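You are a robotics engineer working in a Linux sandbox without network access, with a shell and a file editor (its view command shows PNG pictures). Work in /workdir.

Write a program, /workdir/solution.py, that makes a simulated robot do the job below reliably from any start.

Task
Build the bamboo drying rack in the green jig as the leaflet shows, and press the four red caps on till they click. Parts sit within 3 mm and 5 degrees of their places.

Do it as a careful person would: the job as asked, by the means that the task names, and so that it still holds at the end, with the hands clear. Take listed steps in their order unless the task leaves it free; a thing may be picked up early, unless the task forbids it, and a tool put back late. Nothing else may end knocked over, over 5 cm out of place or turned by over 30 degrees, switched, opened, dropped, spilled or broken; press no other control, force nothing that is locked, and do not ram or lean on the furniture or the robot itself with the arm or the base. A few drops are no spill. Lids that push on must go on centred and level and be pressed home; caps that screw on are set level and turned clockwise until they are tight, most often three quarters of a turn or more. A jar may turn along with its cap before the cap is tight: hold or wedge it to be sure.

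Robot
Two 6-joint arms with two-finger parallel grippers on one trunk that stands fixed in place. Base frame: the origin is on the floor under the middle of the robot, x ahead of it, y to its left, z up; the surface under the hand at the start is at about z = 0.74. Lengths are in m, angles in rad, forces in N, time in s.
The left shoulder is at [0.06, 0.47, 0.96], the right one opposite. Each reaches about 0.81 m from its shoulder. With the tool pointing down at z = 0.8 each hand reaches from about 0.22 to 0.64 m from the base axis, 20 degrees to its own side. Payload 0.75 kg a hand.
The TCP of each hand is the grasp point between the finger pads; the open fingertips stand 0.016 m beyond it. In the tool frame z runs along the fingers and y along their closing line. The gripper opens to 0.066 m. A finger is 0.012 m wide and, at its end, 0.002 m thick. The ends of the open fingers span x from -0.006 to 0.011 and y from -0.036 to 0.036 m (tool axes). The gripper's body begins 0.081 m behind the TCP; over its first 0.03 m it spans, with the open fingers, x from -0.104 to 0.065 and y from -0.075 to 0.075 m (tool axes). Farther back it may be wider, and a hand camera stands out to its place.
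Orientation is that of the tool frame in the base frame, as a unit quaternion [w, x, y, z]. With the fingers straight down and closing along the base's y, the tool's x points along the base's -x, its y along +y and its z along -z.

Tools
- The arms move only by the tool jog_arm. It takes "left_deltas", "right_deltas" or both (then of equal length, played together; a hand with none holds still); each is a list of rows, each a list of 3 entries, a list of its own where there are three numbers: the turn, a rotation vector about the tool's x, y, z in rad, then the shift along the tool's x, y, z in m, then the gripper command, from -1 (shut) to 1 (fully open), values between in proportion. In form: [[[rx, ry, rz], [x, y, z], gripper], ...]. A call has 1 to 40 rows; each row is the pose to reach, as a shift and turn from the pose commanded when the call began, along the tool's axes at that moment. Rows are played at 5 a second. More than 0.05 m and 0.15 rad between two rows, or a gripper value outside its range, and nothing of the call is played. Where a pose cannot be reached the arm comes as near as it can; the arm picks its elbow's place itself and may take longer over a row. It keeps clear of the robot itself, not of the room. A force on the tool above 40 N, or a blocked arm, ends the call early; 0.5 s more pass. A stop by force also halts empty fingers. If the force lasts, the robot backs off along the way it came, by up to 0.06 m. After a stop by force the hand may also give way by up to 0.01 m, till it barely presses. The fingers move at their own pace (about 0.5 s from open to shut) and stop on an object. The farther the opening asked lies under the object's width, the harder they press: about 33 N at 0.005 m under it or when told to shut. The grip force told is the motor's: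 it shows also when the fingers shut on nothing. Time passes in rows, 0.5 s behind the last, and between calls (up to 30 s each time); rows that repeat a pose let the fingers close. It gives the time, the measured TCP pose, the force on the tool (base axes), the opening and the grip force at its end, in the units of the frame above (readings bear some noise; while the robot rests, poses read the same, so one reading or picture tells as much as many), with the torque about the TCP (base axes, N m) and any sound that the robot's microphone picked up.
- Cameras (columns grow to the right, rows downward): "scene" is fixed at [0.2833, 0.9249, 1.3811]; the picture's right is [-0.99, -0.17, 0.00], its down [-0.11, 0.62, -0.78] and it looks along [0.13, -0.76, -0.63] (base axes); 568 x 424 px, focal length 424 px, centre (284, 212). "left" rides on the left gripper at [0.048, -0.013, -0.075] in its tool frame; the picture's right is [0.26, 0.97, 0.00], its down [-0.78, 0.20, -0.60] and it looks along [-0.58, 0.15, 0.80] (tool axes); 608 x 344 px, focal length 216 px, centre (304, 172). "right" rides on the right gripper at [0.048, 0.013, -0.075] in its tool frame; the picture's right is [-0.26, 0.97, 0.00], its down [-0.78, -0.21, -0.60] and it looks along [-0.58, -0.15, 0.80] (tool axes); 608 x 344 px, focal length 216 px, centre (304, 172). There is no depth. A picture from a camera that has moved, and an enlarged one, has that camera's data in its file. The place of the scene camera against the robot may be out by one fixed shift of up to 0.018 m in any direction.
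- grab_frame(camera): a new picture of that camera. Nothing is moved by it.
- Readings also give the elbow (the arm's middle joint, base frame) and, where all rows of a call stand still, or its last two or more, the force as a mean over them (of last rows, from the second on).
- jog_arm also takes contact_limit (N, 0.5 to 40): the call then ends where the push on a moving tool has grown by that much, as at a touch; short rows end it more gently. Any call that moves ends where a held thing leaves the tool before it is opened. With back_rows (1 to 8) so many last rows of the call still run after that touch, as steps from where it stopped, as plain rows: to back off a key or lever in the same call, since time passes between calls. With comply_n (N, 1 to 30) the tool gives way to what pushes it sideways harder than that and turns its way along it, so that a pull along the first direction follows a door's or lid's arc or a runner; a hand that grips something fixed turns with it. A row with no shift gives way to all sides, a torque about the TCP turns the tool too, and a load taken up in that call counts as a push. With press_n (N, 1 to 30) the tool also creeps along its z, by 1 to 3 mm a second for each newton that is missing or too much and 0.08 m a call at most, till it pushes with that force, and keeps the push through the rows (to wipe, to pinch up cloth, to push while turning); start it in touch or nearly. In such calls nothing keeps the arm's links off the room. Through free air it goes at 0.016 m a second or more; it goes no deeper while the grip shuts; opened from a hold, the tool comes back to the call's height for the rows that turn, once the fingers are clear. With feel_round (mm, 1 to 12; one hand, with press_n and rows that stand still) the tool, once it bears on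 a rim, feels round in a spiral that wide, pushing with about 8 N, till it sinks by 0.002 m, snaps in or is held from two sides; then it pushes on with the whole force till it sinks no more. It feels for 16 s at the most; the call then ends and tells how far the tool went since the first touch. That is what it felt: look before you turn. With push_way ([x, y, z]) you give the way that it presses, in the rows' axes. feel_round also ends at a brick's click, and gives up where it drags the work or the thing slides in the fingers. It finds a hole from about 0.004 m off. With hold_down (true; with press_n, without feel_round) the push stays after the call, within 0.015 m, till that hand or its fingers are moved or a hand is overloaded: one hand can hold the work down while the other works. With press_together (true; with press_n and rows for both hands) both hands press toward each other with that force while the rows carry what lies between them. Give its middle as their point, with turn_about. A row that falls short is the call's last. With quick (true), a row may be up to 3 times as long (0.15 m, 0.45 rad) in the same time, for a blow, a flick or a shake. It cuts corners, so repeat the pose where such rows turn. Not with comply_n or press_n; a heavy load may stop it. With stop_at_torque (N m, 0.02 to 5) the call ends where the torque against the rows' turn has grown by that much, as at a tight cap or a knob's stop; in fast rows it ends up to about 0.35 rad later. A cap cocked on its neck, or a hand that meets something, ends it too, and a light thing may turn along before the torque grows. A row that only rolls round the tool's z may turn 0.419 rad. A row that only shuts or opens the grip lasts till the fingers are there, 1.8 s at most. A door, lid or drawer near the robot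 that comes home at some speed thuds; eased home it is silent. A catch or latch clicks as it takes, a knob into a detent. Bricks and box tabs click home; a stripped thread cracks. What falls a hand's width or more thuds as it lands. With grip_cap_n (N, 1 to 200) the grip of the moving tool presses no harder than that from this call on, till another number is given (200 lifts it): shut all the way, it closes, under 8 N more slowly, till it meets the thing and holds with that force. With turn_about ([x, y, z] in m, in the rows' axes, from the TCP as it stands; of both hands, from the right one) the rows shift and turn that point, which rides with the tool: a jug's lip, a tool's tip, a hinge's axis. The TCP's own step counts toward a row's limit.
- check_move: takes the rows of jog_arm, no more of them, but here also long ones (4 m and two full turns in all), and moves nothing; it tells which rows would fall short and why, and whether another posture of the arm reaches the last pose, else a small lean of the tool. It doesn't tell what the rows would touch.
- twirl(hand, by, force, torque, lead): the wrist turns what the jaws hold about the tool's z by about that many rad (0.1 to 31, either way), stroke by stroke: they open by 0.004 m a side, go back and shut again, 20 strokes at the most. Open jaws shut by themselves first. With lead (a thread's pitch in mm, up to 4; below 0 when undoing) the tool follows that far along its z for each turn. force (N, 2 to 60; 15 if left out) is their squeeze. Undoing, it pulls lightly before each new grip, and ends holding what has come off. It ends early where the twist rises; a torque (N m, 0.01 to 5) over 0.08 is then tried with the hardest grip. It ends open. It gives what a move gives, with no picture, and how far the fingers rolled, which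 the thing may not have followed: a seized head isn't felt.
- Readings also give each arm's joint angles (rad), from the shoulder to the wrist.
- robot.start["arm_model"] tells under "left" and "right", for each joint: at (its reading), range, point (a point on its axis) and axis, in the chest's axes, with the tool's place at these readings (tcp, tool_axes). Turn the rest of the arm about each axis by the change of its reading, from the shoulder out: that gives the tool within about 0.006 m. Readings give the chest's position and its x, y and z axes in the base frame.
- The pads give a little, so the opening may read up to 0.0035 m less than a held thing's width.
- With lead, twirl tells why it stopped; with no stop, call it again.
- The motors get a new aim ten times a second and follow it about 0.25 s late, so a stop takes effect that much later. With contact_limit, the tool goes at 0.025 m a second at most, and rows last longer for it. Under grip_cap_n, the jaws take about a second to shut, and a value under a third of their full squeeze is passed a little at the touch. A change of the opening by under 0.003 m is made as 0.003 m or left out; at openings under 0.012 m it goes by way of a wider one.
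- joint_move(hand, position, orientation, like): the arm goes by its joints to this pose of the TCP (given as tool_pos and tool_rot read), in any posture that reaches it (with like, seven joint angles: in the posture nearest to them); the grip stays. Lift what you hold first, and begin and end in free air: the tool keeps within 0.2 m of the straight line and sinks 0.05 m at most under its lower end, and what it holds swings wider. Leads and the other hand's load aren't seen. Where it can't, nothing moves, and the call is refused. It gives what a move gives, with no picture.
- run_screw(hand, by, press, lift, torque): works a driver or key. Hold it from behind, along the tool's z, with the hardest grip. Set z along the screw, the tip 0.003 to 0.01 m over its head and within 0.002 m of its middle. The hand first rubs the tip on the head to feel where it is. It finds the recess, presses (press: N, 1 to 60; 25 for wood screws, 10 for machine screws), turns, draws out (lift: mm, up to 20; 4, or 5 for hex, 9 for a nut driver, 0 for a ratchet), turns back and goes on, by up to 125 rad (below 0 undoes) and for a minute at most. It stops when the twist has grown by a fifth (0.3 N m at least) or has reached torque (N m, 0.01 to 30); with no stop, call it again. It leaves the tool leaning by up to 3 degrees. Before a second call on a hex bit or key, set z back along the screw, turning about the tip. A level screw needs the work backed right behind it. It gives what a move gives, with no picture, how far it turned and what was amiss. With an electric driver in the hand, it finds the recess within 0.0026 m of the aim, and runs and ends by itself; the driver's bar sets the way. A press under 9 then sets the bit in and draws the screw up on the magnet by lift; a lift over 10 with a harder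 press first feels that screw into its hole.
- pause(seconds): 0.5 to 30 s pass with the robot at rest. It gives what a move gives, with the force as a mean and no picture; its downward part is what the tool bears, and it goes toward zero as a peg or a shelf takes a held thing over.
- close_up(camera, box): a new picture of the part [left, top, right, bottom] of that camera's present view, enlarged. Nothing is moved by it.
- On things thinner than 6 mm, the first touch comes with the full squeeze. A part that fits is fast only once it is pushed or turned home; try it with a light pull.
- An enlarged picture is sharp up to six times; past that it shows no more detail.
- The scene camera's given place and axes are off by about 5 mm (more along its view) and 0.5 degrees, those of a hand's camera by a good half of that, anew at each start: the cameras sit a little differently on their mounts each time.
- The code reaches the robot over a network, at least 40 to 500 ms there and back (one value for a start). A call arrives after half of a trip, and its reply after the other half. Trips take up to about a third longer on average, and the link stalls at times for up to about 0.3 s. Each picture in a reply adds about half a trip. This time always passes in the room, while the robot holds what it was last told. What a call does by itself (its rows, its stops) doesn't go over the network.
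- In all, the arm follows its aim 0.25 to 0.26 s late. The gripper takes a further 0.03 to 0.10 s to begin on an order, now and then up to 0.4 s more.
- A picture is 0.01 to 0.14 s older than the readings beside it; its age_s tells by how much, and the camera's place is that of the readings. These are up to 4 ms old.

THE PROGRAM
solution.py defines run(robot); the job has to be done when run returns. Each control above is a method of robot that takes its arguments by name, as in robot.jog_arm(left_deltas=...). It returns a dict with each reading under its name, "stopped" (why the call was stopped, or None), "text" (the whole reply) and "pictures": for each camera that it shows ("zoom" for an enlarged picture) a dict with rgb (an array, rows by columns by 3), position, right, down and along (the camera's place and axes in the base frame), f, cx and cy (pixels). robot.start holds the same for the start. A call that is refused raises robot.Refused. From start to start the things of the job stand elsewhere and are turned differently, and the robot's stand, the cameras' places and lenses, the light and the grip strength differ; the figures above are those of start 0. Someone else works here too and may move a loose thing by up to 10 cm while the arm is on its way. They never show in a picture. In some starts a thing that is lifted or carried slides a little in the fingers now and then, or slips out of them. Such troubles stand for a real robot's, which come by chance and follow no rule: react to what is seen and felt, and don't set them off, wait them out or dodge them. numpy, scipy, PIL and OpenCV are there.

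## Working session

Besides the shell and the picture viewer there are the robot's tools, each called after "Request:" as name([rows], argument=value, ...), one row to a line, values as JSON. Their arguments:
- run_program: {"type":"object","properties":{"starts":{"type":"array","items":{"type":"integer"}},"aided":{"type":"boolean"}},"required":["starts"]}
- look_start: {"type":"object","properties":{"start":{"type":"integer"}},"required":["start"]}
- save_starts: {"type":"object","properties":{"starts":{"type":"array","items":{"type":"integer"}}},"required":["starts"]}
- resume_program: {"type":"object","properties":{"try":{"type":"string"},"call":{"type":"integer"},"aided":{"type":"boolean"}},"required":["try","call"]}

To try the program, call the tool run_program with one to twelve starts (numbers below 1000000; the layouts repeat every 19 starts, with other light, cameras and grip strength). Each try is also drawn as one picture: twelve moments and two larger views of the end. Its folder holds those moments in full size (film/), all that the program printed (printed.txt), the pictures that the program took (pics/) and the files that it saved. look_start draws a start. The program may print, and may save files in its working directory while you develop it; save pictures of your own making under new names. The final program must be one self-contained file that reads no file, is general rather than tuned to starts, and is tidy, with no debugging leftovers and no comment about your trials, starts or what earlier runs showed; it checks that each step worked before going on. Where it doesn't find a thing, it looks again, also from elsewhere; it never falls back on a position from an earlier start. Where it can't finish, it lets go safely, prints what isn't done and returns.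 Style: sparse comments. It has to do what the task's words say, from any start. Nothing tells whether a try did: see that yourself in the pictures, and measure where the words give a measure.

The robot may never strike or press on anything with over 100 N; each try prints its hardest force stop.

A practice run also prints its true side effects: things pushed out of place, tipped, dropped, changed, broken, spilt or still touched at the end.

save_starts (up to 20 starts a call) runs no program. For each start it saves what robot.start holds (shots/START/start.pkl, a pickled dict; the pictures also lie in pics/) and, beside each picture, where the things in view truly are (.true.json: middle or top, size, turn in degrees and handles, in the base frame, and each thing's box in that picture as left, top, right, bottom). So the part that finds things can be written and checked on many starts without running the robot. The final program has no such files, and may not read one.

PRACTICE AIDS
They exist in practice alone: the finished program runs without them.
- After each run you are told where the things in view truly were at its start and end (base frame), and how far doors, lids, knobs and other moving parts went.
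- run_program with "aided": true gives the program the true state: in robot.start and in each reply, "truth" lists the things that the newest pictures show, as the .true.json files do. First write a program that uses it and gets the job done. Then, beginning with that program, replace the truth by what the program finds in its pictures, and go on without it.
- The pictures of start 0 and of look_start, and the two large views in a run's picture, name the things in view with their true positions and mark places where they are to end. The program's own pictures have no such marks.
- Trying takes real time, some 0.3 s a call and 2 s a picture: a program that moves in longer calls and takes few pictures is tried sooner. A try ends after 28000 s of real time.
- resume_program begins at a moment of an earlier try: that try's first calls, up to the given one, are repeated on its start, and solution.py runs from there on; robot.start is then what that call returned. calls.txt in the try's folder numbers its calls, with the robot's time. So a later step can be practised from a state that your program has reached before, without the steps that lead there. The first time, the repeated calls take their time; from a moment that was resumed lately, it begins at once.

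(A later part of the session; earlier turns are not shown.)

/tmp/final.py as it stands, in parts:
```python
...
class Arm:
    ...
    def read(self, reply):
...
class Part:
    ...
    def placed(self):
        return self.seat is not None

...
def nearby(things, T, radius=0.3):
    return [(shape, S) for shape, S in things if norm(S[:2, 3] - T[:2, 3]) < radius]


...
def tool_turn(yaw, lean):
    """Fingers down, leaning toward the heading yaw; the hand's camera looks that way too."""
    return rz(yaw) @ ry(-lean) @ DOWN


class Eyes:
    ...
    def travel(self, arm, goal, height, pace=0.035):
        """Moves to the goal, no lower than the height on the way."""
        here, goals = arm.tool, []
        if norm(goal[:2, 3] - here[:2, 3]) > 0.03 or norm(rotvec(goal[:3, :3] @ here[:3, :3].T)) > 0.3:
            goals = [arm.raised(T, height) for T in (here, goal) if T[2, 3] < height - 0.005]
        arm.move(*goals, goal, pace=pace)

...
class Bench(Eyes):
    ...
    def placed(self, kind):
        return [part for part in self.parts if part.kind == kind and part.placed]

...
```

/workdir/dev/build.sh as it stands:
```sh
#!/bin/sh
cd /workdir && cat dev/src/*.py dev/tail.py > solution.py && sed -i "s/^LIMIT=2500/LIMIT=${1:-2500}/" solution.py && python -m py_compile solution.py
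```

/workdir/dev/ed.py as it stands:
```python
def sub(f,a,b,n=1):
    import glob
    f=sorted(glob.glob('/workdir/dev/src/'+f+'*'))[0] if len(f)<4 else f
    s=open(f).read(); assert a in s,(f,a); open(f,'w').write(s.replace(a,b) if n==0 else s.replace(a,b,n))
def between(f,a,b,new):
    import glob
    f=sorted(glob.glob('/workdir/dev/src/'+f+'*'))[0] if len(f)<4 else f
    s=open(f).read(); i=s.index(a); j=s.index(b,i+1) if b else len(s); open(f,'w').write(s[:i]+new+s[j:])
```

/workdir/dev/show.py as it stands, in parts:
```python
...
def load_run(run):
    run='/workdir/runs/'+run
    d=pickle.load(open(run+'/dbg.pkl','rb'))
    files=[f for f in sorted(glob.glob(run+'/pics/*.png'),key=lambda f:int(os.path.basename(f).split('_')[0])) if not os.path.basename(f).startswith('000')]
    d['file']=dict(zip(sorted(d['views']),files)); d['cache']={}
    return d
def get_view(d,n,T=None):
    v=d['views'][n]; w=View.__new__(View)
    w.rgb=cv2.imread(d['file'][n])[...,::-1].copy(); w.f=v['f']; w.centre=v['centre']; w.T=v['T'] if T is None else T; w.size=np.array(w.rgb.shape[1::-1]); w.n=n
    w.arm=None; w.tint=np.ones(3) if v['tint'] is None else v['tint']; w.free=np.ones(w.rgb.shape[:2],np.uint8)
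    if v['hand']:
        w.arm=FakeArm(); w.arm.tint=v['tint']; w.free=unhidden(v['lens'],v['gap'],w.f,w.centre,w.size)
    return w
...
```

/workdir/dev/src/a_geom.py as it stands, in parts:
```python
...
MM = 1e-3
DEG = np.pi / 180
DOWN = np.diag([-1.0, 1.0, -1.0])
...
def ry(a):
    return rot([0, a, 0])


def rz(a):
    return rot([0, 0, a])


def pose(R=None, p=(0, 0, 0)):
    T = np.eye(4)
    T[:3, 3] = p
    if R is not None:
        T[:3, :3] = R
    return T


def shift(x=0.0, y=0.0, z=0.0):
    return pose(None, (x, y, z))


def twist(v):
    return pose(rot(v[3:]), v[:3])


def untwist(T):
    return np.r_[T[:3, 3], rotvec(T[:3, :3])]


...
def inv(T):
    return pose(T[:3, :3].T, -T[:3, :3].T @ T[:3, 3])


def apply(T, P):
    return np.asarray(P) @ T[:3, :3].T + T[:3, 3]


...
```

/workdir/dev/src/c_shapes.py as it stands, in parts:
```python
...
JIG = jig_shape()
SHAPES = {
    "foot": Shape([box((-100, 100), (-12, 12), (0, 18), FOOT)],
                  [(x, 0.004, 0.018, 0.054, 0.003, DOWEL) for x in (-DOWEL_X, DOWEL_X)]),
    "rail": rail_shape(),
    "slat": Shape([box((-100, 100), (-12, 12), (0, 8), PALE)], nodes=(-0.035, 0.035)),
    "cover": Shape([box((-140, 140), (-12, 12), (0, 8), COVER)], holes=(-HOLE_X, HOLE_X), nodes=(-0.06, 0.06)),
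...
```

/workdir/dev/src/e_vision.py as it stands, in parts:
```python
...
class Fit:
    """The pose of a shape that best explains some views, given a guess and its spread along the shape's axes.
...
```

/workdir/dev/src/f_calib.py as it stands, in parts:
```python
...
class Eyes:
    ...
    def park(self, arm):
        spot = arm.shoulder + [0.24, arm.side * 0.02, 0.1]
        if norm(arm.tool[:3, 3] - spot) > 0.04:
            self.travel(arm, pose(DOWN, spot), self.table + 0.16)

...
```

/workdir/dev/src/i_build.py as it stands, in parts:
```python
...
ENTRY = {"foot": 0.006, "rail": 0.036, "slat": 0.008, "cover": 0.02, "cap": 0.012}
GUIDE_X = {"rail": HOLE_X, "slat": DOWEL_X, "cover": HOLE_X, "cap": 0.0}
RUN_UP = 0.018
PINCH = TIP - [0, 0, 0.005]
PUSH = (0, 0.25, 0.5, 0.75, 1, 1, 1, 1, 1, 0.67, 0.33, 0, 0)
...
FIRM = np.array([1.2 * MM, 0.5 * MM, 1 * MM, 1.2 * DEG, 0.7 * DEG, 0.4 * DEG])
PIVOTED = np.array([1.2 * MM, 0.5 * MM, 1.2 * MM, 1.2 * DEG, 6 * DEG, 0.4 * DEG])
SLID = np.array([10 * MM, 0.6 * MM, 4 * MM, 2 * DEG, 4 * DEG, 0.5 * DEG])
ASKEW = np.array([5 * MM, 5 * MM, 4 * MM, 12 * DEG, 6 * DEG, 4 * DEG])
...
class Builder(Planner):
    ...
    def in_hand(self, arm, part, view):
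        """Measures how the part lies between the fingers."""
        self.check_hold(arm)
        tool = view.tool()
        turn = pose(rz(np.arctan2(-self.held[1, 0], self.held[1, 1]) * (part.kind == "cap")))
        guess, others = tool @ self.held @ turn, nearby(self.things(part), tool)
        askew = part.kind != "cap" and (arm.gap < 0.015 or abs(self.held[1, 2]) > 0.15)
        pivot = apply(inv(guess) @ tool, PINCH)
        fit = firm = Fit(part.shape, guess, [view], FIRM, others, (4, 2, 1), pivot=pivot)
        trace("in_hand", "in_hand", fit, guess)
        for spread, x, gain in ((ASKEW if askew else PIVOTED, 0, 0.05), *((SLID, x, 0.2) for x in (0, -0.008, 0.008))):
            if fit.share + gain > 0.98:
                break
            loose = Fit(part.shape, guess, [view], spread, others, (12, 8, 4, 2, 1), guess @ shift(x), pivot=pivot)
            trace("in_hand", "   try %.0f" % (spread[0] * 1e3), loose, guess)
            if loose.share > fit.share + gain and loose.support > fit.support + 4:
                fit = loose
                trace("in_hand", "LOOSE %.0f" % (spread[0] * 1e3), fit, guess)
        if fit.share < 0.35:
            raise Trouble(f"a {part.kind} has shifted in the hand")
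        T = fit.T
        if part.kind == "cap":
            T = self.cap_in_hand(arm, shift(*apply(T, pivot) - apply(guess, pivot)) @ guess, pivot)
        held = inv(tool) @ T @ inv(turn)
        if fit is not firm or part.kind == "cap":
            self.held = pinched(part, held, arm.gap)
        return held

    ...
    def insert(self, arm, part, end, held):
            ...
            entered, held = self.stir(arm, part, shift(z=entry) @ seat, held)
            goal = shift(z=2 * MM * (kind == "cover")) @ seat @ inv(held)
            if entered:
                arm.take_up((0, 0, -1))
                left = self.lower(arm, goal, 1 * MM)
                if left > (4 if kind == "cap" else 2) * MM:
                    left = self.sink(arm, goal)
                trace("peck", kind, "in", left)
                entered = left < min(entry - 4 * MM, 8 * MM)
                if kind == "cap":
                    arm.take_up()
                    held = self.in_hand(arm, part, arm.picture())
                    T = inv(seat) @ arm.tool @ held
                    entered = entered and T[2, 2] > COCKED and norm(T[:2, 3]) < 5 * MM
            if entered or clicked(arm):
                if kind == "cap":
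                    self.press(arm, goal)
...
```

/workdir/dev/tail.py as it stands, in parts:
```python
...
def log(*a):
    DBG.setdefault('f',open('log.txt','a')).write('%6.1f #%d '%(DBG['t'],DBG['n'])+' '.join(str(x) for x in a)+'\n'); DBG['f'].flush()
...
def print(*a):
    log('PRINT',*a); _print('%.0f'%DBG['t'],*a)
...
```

```bash
cd /workdir && n=$(grep -n "WAY direct cover" runs/053_start104/log.txt | head -1 | cut -d: -f1); tail -n +$n runs/053_start104/log.txt | grep -E "WAY|picked|VERIFY|PECK|PRINT|anchor|in_hand|LOOSE|seated" | head -60 | cut -c1-170
```

```text
1135.4 #771 WAY direct cover [435.3 489.  750.8] yaw 4.0 roll -0.1 pitch -0.1 left cost 0.2 lean 5 at [-19.1   0.   17.6] open 0.044 -> [485.2 119.  785.3] yaw -89.9 roll
1148.3 #784 picked cover gap 22.9
1155.5 #788 in_hand fit 492 [1.  0.1 0. ] mm [-0.2 -0.2 -0.3] deg share 0.97 n 99
1157.4 #790 in_hand fit 493 [ 0.8  0.1 -1.5] mm [-0.2  1.4 -0.3] deg share 0.98 n 84
1157.4 #790 anchor [-0.7  0.2  0.5] mm [ 0.  -0.  -0.1] deg
1163.4 #795 PECK cover stirred left -2.0
1165.7 #796 PECK cover stirred left -5.1
1165.7 #797 in_hand fit 495 [ 0.9 -0.2  0.1] mm [ 0.1 -1.1 -0.4] deg share 0.95 n 95
1165.7 #797 PECK cover high end left 0.5
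1168.2 #798 PECK cover stirred left -10.5
1168.2 #799 in_hand fit 496 [ 0.6  0.5 -1. ] mm [-0.2 -0.2  0.4] deg share 0.76 n 67
1168.2 #799 PECK cover high end left -7.2
1171.4 #802 PECK cover in left 6.4
1172.6 #803 seated cover [-1.2 -1.   8.7] yaw -0.4 roll 0.0 pitch 1.1 lag 0.8
1184.8 #810 VERIFY cover False [0.8 2.9 9.6] yaw 178.5 roll 0.8 pitch 3.7
1197.3 #814 WAY direct cover [482.5 119.5 797.2] yaw -91.4 roll 0.0 pitch 4.5 left cost 0.2 lean 5 at [-19.1   0.   17.6] open 0.044 -> [485.2 119.  785.3] yaw -89.9 roll
1214.0 #828 picked cover gap 23.1
1217.3 #832 in_hand fit 513 [-0.1  0.  -0.2] mm [-0.2 -0.1 -0.4] deg share 0.98 n 99
1219.2 #834 in_hand fit 514 [-0.1  0.1 -0.2] mm [-0.3 -0.  -0.4] deg share 0.97 n 72
1219.2 #834 anchor [-0.6 -0.9  0.1] mm [ 0.  -0.  -0.2] deg
1226.9 #841 PECK cover stirred left -4.6
1226.9 #842 in_hand fit 516 [-0.1 -0.2  1.2] mm [ 0.1 -2.3 -0.3] deg share 0.89 n 96
1226.9 #842 PECK cover high end left 1.2
1229.5 #843 PECK cover stirred left -7.4
1229.5 #844 in_hand fit 518 [-0.4  0.6 -0.5] mm [-0.2 -0.7  0.3] deg share 0.79 n 82
1229.5 #844 PECK cover high end left -7.0
1233.9 #849 PECK cover in left 7.3
1235.1 #850 seated cover [-0.4  0.5  9.3] yaw -0.0 roll 0.4 pitch -0.0 lag -8.6
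1246.8 #857 VERIFY cover False [ 0.3  1.5 10.7] yaw 179.1 roll 0.3 pitch 4.1
1258.9 #861 WAY direct cover [484.  117.7 797.3] yaw -90.9 roll 0.0 pitch 4.6 left cost 0.2 lean 5 at [-19.1   0.   17.6] open 0.044 -> [485.2 119.  785.3] yaw -89.9 roll
1274.8 #874 picked cover gap 23.1
1278.3 #878 in_hand fit 531 [-0.4 -0.1 -0.4] mm [-0.1 -0.  -0.8] deg share 0.97 n 97
1280.2 #880 in_hand fit 532 [-0.4 -0.  -0.3] mm [-0.1  0.  -0.8] deg share 0.99 n 71
1280.2 #880 anchor [-0.7 -1.2  0.1] mm [ 0.  -0.  -0.2] deg
1289.2 #889 PECK cover stirred left 0.4
1291.6 #890 PECK cover stirred left 0.4
1294.0 #891 PECK cover stirred left 0.4
1296.3 #892 PECK cover stirred left 0.5
1298.8 #893 PECK cover stirred left 0.1
1301.1 #894 PECK cover stirred left -8.0
1301.1 #895 in_hand fit 534 [-0.7  0.5  0.2] mm [-0.3 -1.2  0.1] deg share 0.79 n 78
1301.1 #895 PECK cover high end left -6.9
1305.7 #900 PECK cover in left 6.8
1306.8 #901 seated cover [-0.5  2.4  8.9] yaw 0.4 roll 0.2 pitch 0.3 lag -6.3
1318.8 #908 VERIFY cover False [ 0.7  0.4 11.7] yaw 179.4 roll -0.0 pitch 4.5
1330.2 #912 WAY direct cover [485.7 117.6 797.2] yaw -90.2 roll 0.0 pitch 4.6 left cost 0.2 lean 5 at [-19.1   0.   17.6] open 0.044 -> [485.2 119.  785.3] yaw -89.9 roll
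1346.5 #925 picked cover gap 23.1
1350.0 #929 in_hand fit 544 [-0.6 -0.  -0.2] mm [ 0.1 -0.  -0.5] deg share 0.98 n 99
1351.9 #931 in_hand fit 545 [-0.6  0.  -0.2] mm [-0.   0.  -0.5] deg share 0.98 n 100
1351.9 #931 anchor [-0.  -2.   0.3] mm [ 0.   0.  -0.1] deg
1360.2 #939 PECK cover stirred left 0.4
1362.6 #940 PECK cover stirred left 0.4
1365.0 #941 PECK cover stirred left 0.3
1367.3 #942 PECK cover stirred left 0.1
1369.7 #943 PECK cover stirred left -0.3
1372.0 #944 PECK cover stirred left -0.4
1374.4 #945 PECK cover stirred left -0.6
1379.7 #951 in_hand fit 547 [-0.7  0.2  0.3] mm [ 0.1  0.6 -0.1] deg share 0.96 n 87
1379.7 #951 anchor [-0.2 -1.4 -0. ] mm [ 0.   0.  -0.2] deg
1387.1 #958 PECK cover stirred left 0.3
```

```bash
cd /workdir && python - <<'E'
import glob,re,collections
st=collections.defaultdict(list)
for f in sorted(glob.glob('runs/0[45]*/log.txt')):
    if int(f[5:8])<44: continue
    last=None
    for l in open(f):
        m=re.search(r'PECK (\w+) in left (\S+)',l)
        if m: last=(m[1],float(m[2]))
        m=re.search(r'VERIFY (\w+) (\w+) \[(.*?)\]',l)
        if m and last and last[0]==m[1]:
            z=float(m[3].split()[2]); st[last[0]].append((last[1],z<2.5,f[5:-8])); last=None
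for k,v in st.items():
    print(k,len(v),'ok:',sorted(round(a,1) for a,ok,_ in v if ok and a>2),'bad:',[(a,r) for a,ok,r in v if not ok])
E
sed -n '/#799 /p;/#844 /p;/#895 /p' runs/053_start104/log.txt | cut -c1-150; cat dev/t_gain.py | head -40
```

```text
rail 94 ok: [3.6, 7.7] bad: [(2.3, '052_start1115')]
slat 229 ok: [2.1] bad: [(-0.1, '048_start123'), (0.1, '052_start1115'), (1.0, '052_start117'), (0.7, '054_start2007')]
cover 96 ok: [7.3] bad: [(5.4, '052_start1020'), (6.2, '052_start117'), (6.4, '053_start104'), (7.3, '053_start104'), (6.8, '053_start104'), (6.7, '053_start104')]
1168.2 #799 in_hand fit 496 [ 0.6  0.5 -1. ] mm [-0.2 -0.2  0.4] deg share 0.76 n 67
1168.2 #799    try 1 fit 497 [ 0.7  0.5 -1.3] mm [-0.1 -0.3  0.3] deg share 0.74 n 65
1168.2 #799    try 10 fit 498 [-2.6  0.5 -1.7] mm [-0.3 -0.9  0.2] deg share 0.64 n 56
1168.2 #799    try 10 fit 499 [-2.6  0.5 -1.7] mm [-0.3 -0.9  0.2] deg share 0.63 n 56
1168.2 #799    try 10 fit 500 [ 1.2 -0.1  0.5] mm [ 0.1 -3.3 -0.6] deg share 0.95 n 83
1168.2 #799 PECK cover high end left -7.2
1229.5 #844 in_hand fit 518 [-0.4  0.6 -0.5] mm [-0.2 -0.7  0.3] deg share 0.79 n 82
1229.5 #844    try 1 fit 519 [-0.3  0.6 -0.7] mm [-0.1 -0.8  0.3] deg share 0.79 n 81
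1229.5 #844 PECK cover high end left -7.0
1301.1 #895 in_hand fit 534 [-0.7  0.5  0.2] mm [-0.3 -1.2  0.1] deg share 0.79 n 78
1301.1 #895    try 1 fit 535 [-0.6  0.6 -0.3] mm [-0.1 -1.5  0. ] deg share 0.79 n 78
1301.1 #895 PECK cover high end left -6.9
# usage: t_gain.py gain kinds... : replays verify/in-hand fits with the pictures brightened
exec(open('/workdir/dev/show.py').read().split("if __name__")[0])
import re, multiprocessing as mp
LAST={}
if os.environ.get('SRC'): exec(''.join(open(f).read() for f in sorted(glob.glob('/workdir/dev/%s/*.py'%os.environ['SRC']))))
def trace(kind,*a):
    if kind=='confirm': LAST['c']=(a[1].share,a[3],a[1].T)
JIGS={**{k:(.36,.165) for k in (0,6,16)},**{k:(.41,.115) for k in (1,3,5,7,9,11,12,14)},10:(.41,.165),13:(.41,.165),2:(.41,.215),**{k:(.41,.315) for k in (4,8,15,17)},18:(.46,.165)}
def cases(r):
    d=load_run(r); placed=[]; out=[]; last=None; jig=None; held=None
    for l in open('/workdir/runs/%s/log.txt'%r):
        m=re.search(r'adjust \d+ cost \d+ \[([^\]]*)\] yaw ([-\d.]+)',l)
        if m: jig=pose(rz(float(m[2])*DEG),np.array(m[1].split(),float)/1e3)
        m=re.search(r'confirm (\w+) fit (\d+)',l)
        if m: last=(m[1],int(m[2]))
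        m=re.search(r'VERIFY (\w+) True',l)
        if m:
            f=d['fits'][last[1]]; placed=[p for p in placed if not(p[0]==m[1] and norm(p[1][:3,3]-f['T'][:3,3])<.01)]
            out.append(('verify',m[1],last[1],[(JIG,jig)]+[(SHAPES[k],T) for k,T in placed])); placed.append((m[1],f['T']))
        m=re.search(r'#\d+ in_hand fit (\d+)',l)
        if m: held=int(m[1])
        if ' anchor ' in l and held:
            out.append(('hand',d['fits'][held]['pieces'][0][0],held,[(JIG,jig)]+[(SHAPES[k],T) for k,T in placed])); held=None
        if 'WAY' in l and last: out.append(('loose',last[0],last[1],[(JIG,jig)]+[(SHAPES[k],T) for k,T in placed if norm(T[:3,3]-d['fits'][last[1]]['T'][:3,3])>.01]))
    return d,out
def job(r):
    d,cs=cases(r); res=[]; rng=np.random.default_rng(0); lev={}
    for f in d['fits'][:80]:
        if f['pieces'][0][0]=='jig' and f['share']>.6:
            n,T,_,_=f['views'][0]; c=get_view(d,n,T).sample(apply(f['T'],ON_PLATE))
            if len(c)>30: lev.setdefault(d['views'][n]['hand'],[]).append(np.median(c[:,1]))
    lev={h:np.median(x) for h,x in lev.items()}
    for what,kind,i,others in cs:
        if kind not in KINDS: continue
        f=d['fits'][i]; views=[get_view(d,n,T) for n,T,_,_ in f['views']]
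        for v in views: v.rgb=np.clip(v.rgb*(GAIN/lev[d['views'][v.n]['hand']] if GAIN>9 else GAIN),0,255).astype(np.uint8)
        g=f['T']@twist(rng.normal(size=6)*[.7e-3,.4e-3,.5e-3,.003,.002,.003])
        if what=='hand':
            fit=Fit(SHAPES[kind],g,views,FIRM,others,(4,2,1)); T,share,col,ok=fit.T,fit.share,0,fit.share>.35
        else:
```

```bash
cd /workdir && sed -n 1,30p dev/show.py | cut -c1-200; cat > dev/t_pitch.py <<'E'
# replays in-hand fits of long strips with pitched starts
exec(open('/workdir/dev/show.py').read().split("if __name__")[0])
import re, multiprocessing as mp
def trace(*a): pass
def job(r):
    d=load_run(r); placed=[]; last=None; out=[]; L=open('/workdir/runs/%s/log.txt'%r).read().splitlines()
    for j,l in enumerate(L):
        m=re.search(r'adjust \d+ cost \d+ \[([^\]]*)\] yaw ([-\d.]+)',l)
        if m: jig=pose(rz(float(m[2])*DEG),np.array(m[1].split(),float)/1e3)
        m=re.search(r'confirm (\w+) fit (\d+)',l)
        if m: last=(m[1],int(m[2]))
        m=re.search(r'VERIFY (\w+) True',l)
        if m:
            f=d['fits'][last[1]]; placed=[p for p in placed if not(p[0]==m[1] and norm(p[1][:3,3]-f['T'][:3,3])<.01)]; placed.append((m[1],f['T']))
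        m=re.search(r'#(\d+) in_hand fit (\d+) \[(.*?)\] mm \[(.*?)\] deg share (\S+)',l)
        if not m or float(m[5])>0.93: continue
        f=d['fits'][int(m[2])]; kind=f['pieces'][0][0]
        if kind not in('cover','rail','slat'): continue
        guess=f['T']@inv(twist(np.r_[np.array(m[3].split(),float)*MM,np.array(m[4].split(),float)*DEG]))
        n,T,_,_=f['views'][0]; view=get_view(d,n,T); others=nearby([(JIG,jig)]+[(SHAPES[k],T) for k,T in placed],guess)
        tool=d['views'][n].get('tool'); 
        pivot=np.array([-0.021 if kind!='slat' else 0,0,0.004]) if tool is None else apply(inv(guess)@tool,PINCH)
        S=SHAPES[kind]
        fit=Fit(S,guess,[view],FIRM,others,(4,2,1),pivot=pivot); res=[fit]
        for a in (0,-4,4):
            res.append(Fit(S,guess,[view],PIVOTED,others,(12,8,4,2,1) if a==0 else (4,2,1),guess@shift(*pivot)@pose(ry(a*DEG))@shift(*-pivot),pivot=pivot))
        old=res[1] if res[1].share>fit.share+.05 and res[1].support>fit.support+4 else fit
        new=old
        for x in res[2:]:
            if new.share+.05<=.98 and x.share>new.share+.05 and x.support>new.support+4: new=x
        p=lambda x:untwist(inv(guess)@x.T)[4]/DEG
        stir='stirred' in L[j-1]
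        out.append((r,m[1],kind,stir,new is not old,'%.1f %.2f/%d'%(p(old),old.share,old.support),'%.1f %.2f/%d'%(p(new),new.share,new.support),L[j-1][-22:] if stir else ''))
    return out
if __name__=='__main__':
    with mp.Pool(os.cpu_count()) as P: R=sum(P.map(job,sys.argv[1:]),[])
    print(len(R))
    for x in R:
        if x[4]: print(*x)
E
nproc; time python dev/t_pitch.py $(cd runs; ls -d 052_* 053_* 054_*) 2>&1 | tail -50
```

```text
# usage: show.py RUN fit ids... [c = class map]
exec(open('/workdir/dev/lib.py').read())
def load_run(run):
    run='/workdir/runs/'+run
    d=pickle.load(open(run+'/dbg.pkl','rb'))
    files=[f for f in sorted(glob.glob(run+'/pics/*.png'),key=lambda f:int(os.path.basename(f).split('_')[0])) if not os.path.basename(f).startswith('000')]
    d['file']=dict(zip(sorted(d['views']),files)); d['cache']={}
    return d
def get_view(d,n,T=None):
    v=d['views'][n]; w=View.__new__(View)
    w.rgb=cv2.imread(d['file'][n])[...,::-1].copy(); w.f=v['f']; w.centre=v['centre']; w.T=v['T'] if T is None else T; w.size=np.array(w.rgb.shape[1::-1]); w.n=n
    w.arm=None; w.tint=np.ones(3) if v['tint'] is None else v['tint']; w.free=np.ones(w.rgb.shape[:2],np.uint8)
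    if v['hand']:
        w.arm=FakeArm(); w.arm.tint=v['tint']; w.free=unhidden(v['lens'],v['gap'],w.f,w.centre,w.size)
    return w
def shape_of(n): return JIG if n=='jig' else SHAPES[n]
if __name__=='__main__':
    d=load_run(sys.argv[1]); ims=[]; cm='c' in sys.argv
    for a in sys.argv[2:]:
        if a=='c': continue
        if a[0]=='#': ims.append(get_view(d,int(a[1:])).rgb); continue
        f=d['fits'][int(a)]
        for (n,T,_,_),m,e in zip(f['views'],f['matches'],f['errors']):
            im=overlay(get_view(d,n,T),shape_of(f['pieces'][0][0]),shift(*e[:3])@f['T'],(None,m),cm=cm)
            cv2.putText(im,'%s #%d'%(a,n),(4,14),0,.5,(255,255,255)); ims.append(im)
    save(ims,cols=2 if len(ims)<5 else 3,scale=1 if len(ims)<5 else .8)
2
387
052_start1020 1067 cover True True -1.0 0.81/75 -4.1 0.97/116 ver stirred left -11.3
052_start1072 783 cover True True 0.3 0.73/84 -2.5 0.93/124 over stirred left -4.4
052_start1115 415 rail True True -1.8 0.40/54 5.6 0.58/90 rail stirred left -3.9
052_start117 974 cover True True 0.1 0.82/84 -2.6 0.93/114 over stirred left -8.8
052_start117 1022 cover True True 0.1 0.83/85 -2.0 0.93/96 over stirred left -4.6
053_start104 799 cover True True -0.2 0.75/69 -3.1 0.92/86 ver stirred left -10.5
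053_start104 844 cover True True -0.7 0.79/82 -3.6 0.98/122 over stirred left -7.4
053_start104 895 cover True True -1.2 0.78/77 -4.1 0.98/118 over stirred left -8.0
053_start104 964 cover True True -1.7 0.78/80 -4.5 0.98/121 ver stirred left -10.0
053_start104 1011 cover True True -0.8 0.81/82 -3.5 0.93/114 over stirred left -6.5
real	0m53.803s
user	1m26.895s
sys	0m0.610s
```

```bash
cd /workdir && cp -r dev/src dev/src_057 && python - <<'E'
exec(open('dev/ed.py').read())
sub('i_','''        for spread, x, gain in ((ASKEW if askew else PIVOTED, 0, 0.05), *((SLID, x, 0.2) for x in (0, -0.008, 0.008))):
            if fit.share + gain > 0.98:
                break
            loose = Fit(part.shape, guess, [view], spread, others, (12, 8, 4, 2, 1), guess @ shift(x), pivot=pivot)
''','''        wide, tilts = (12, 8, 4, 2, 1), (-4 * DEG, 4 * DEG) if part.kind in ("rail", "cover") else ()
        tries = [(ASKEW if askew else PIVOTED, wide, guess, 0.05)]
        tries += [(PIVOTED, (4, 2, 1), guess @ pose(ry(tilt), pivot) @ shift(*-pivot), 0.05) for tilt in tilts]
        tries += [(SLID, wide, guess @ shift(x), 0.2) for x in (0, -0.008, 0.008)]
        for spread, reaches, start, gain in tries:
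            if fit.share + gain > 0.98:
                break
            loose = Fit(part.shape, guess, [view], spread, others, reaches, start, pivot=pivot)
''')
sub('i_','''GUIDE_X = {''','''GUIDE_X = {''')
sub('i_','''RUN_UP = 0.018
''','''# A part that stops higher than this above its seat has not entered.
STUCK = {"rail": 0.008, "slat": 0.004, "cover": 0.0045, "cap": 0.008}
RUN_UP = 0.018
''')
sub('i_','entered = left < min(entry - 4 * MM, 8 * MM)','entered = left < STUCK[kind]')
sub('f_','self.travel(arm, pose(DOWN, spot), self.table + 0.16)','self.travel(arm, pose(tool_turn(-arm.side * 0.7, 0), spot), self.table + 0.16)')
E
dev/build.sh
```

```text
(no output)
```

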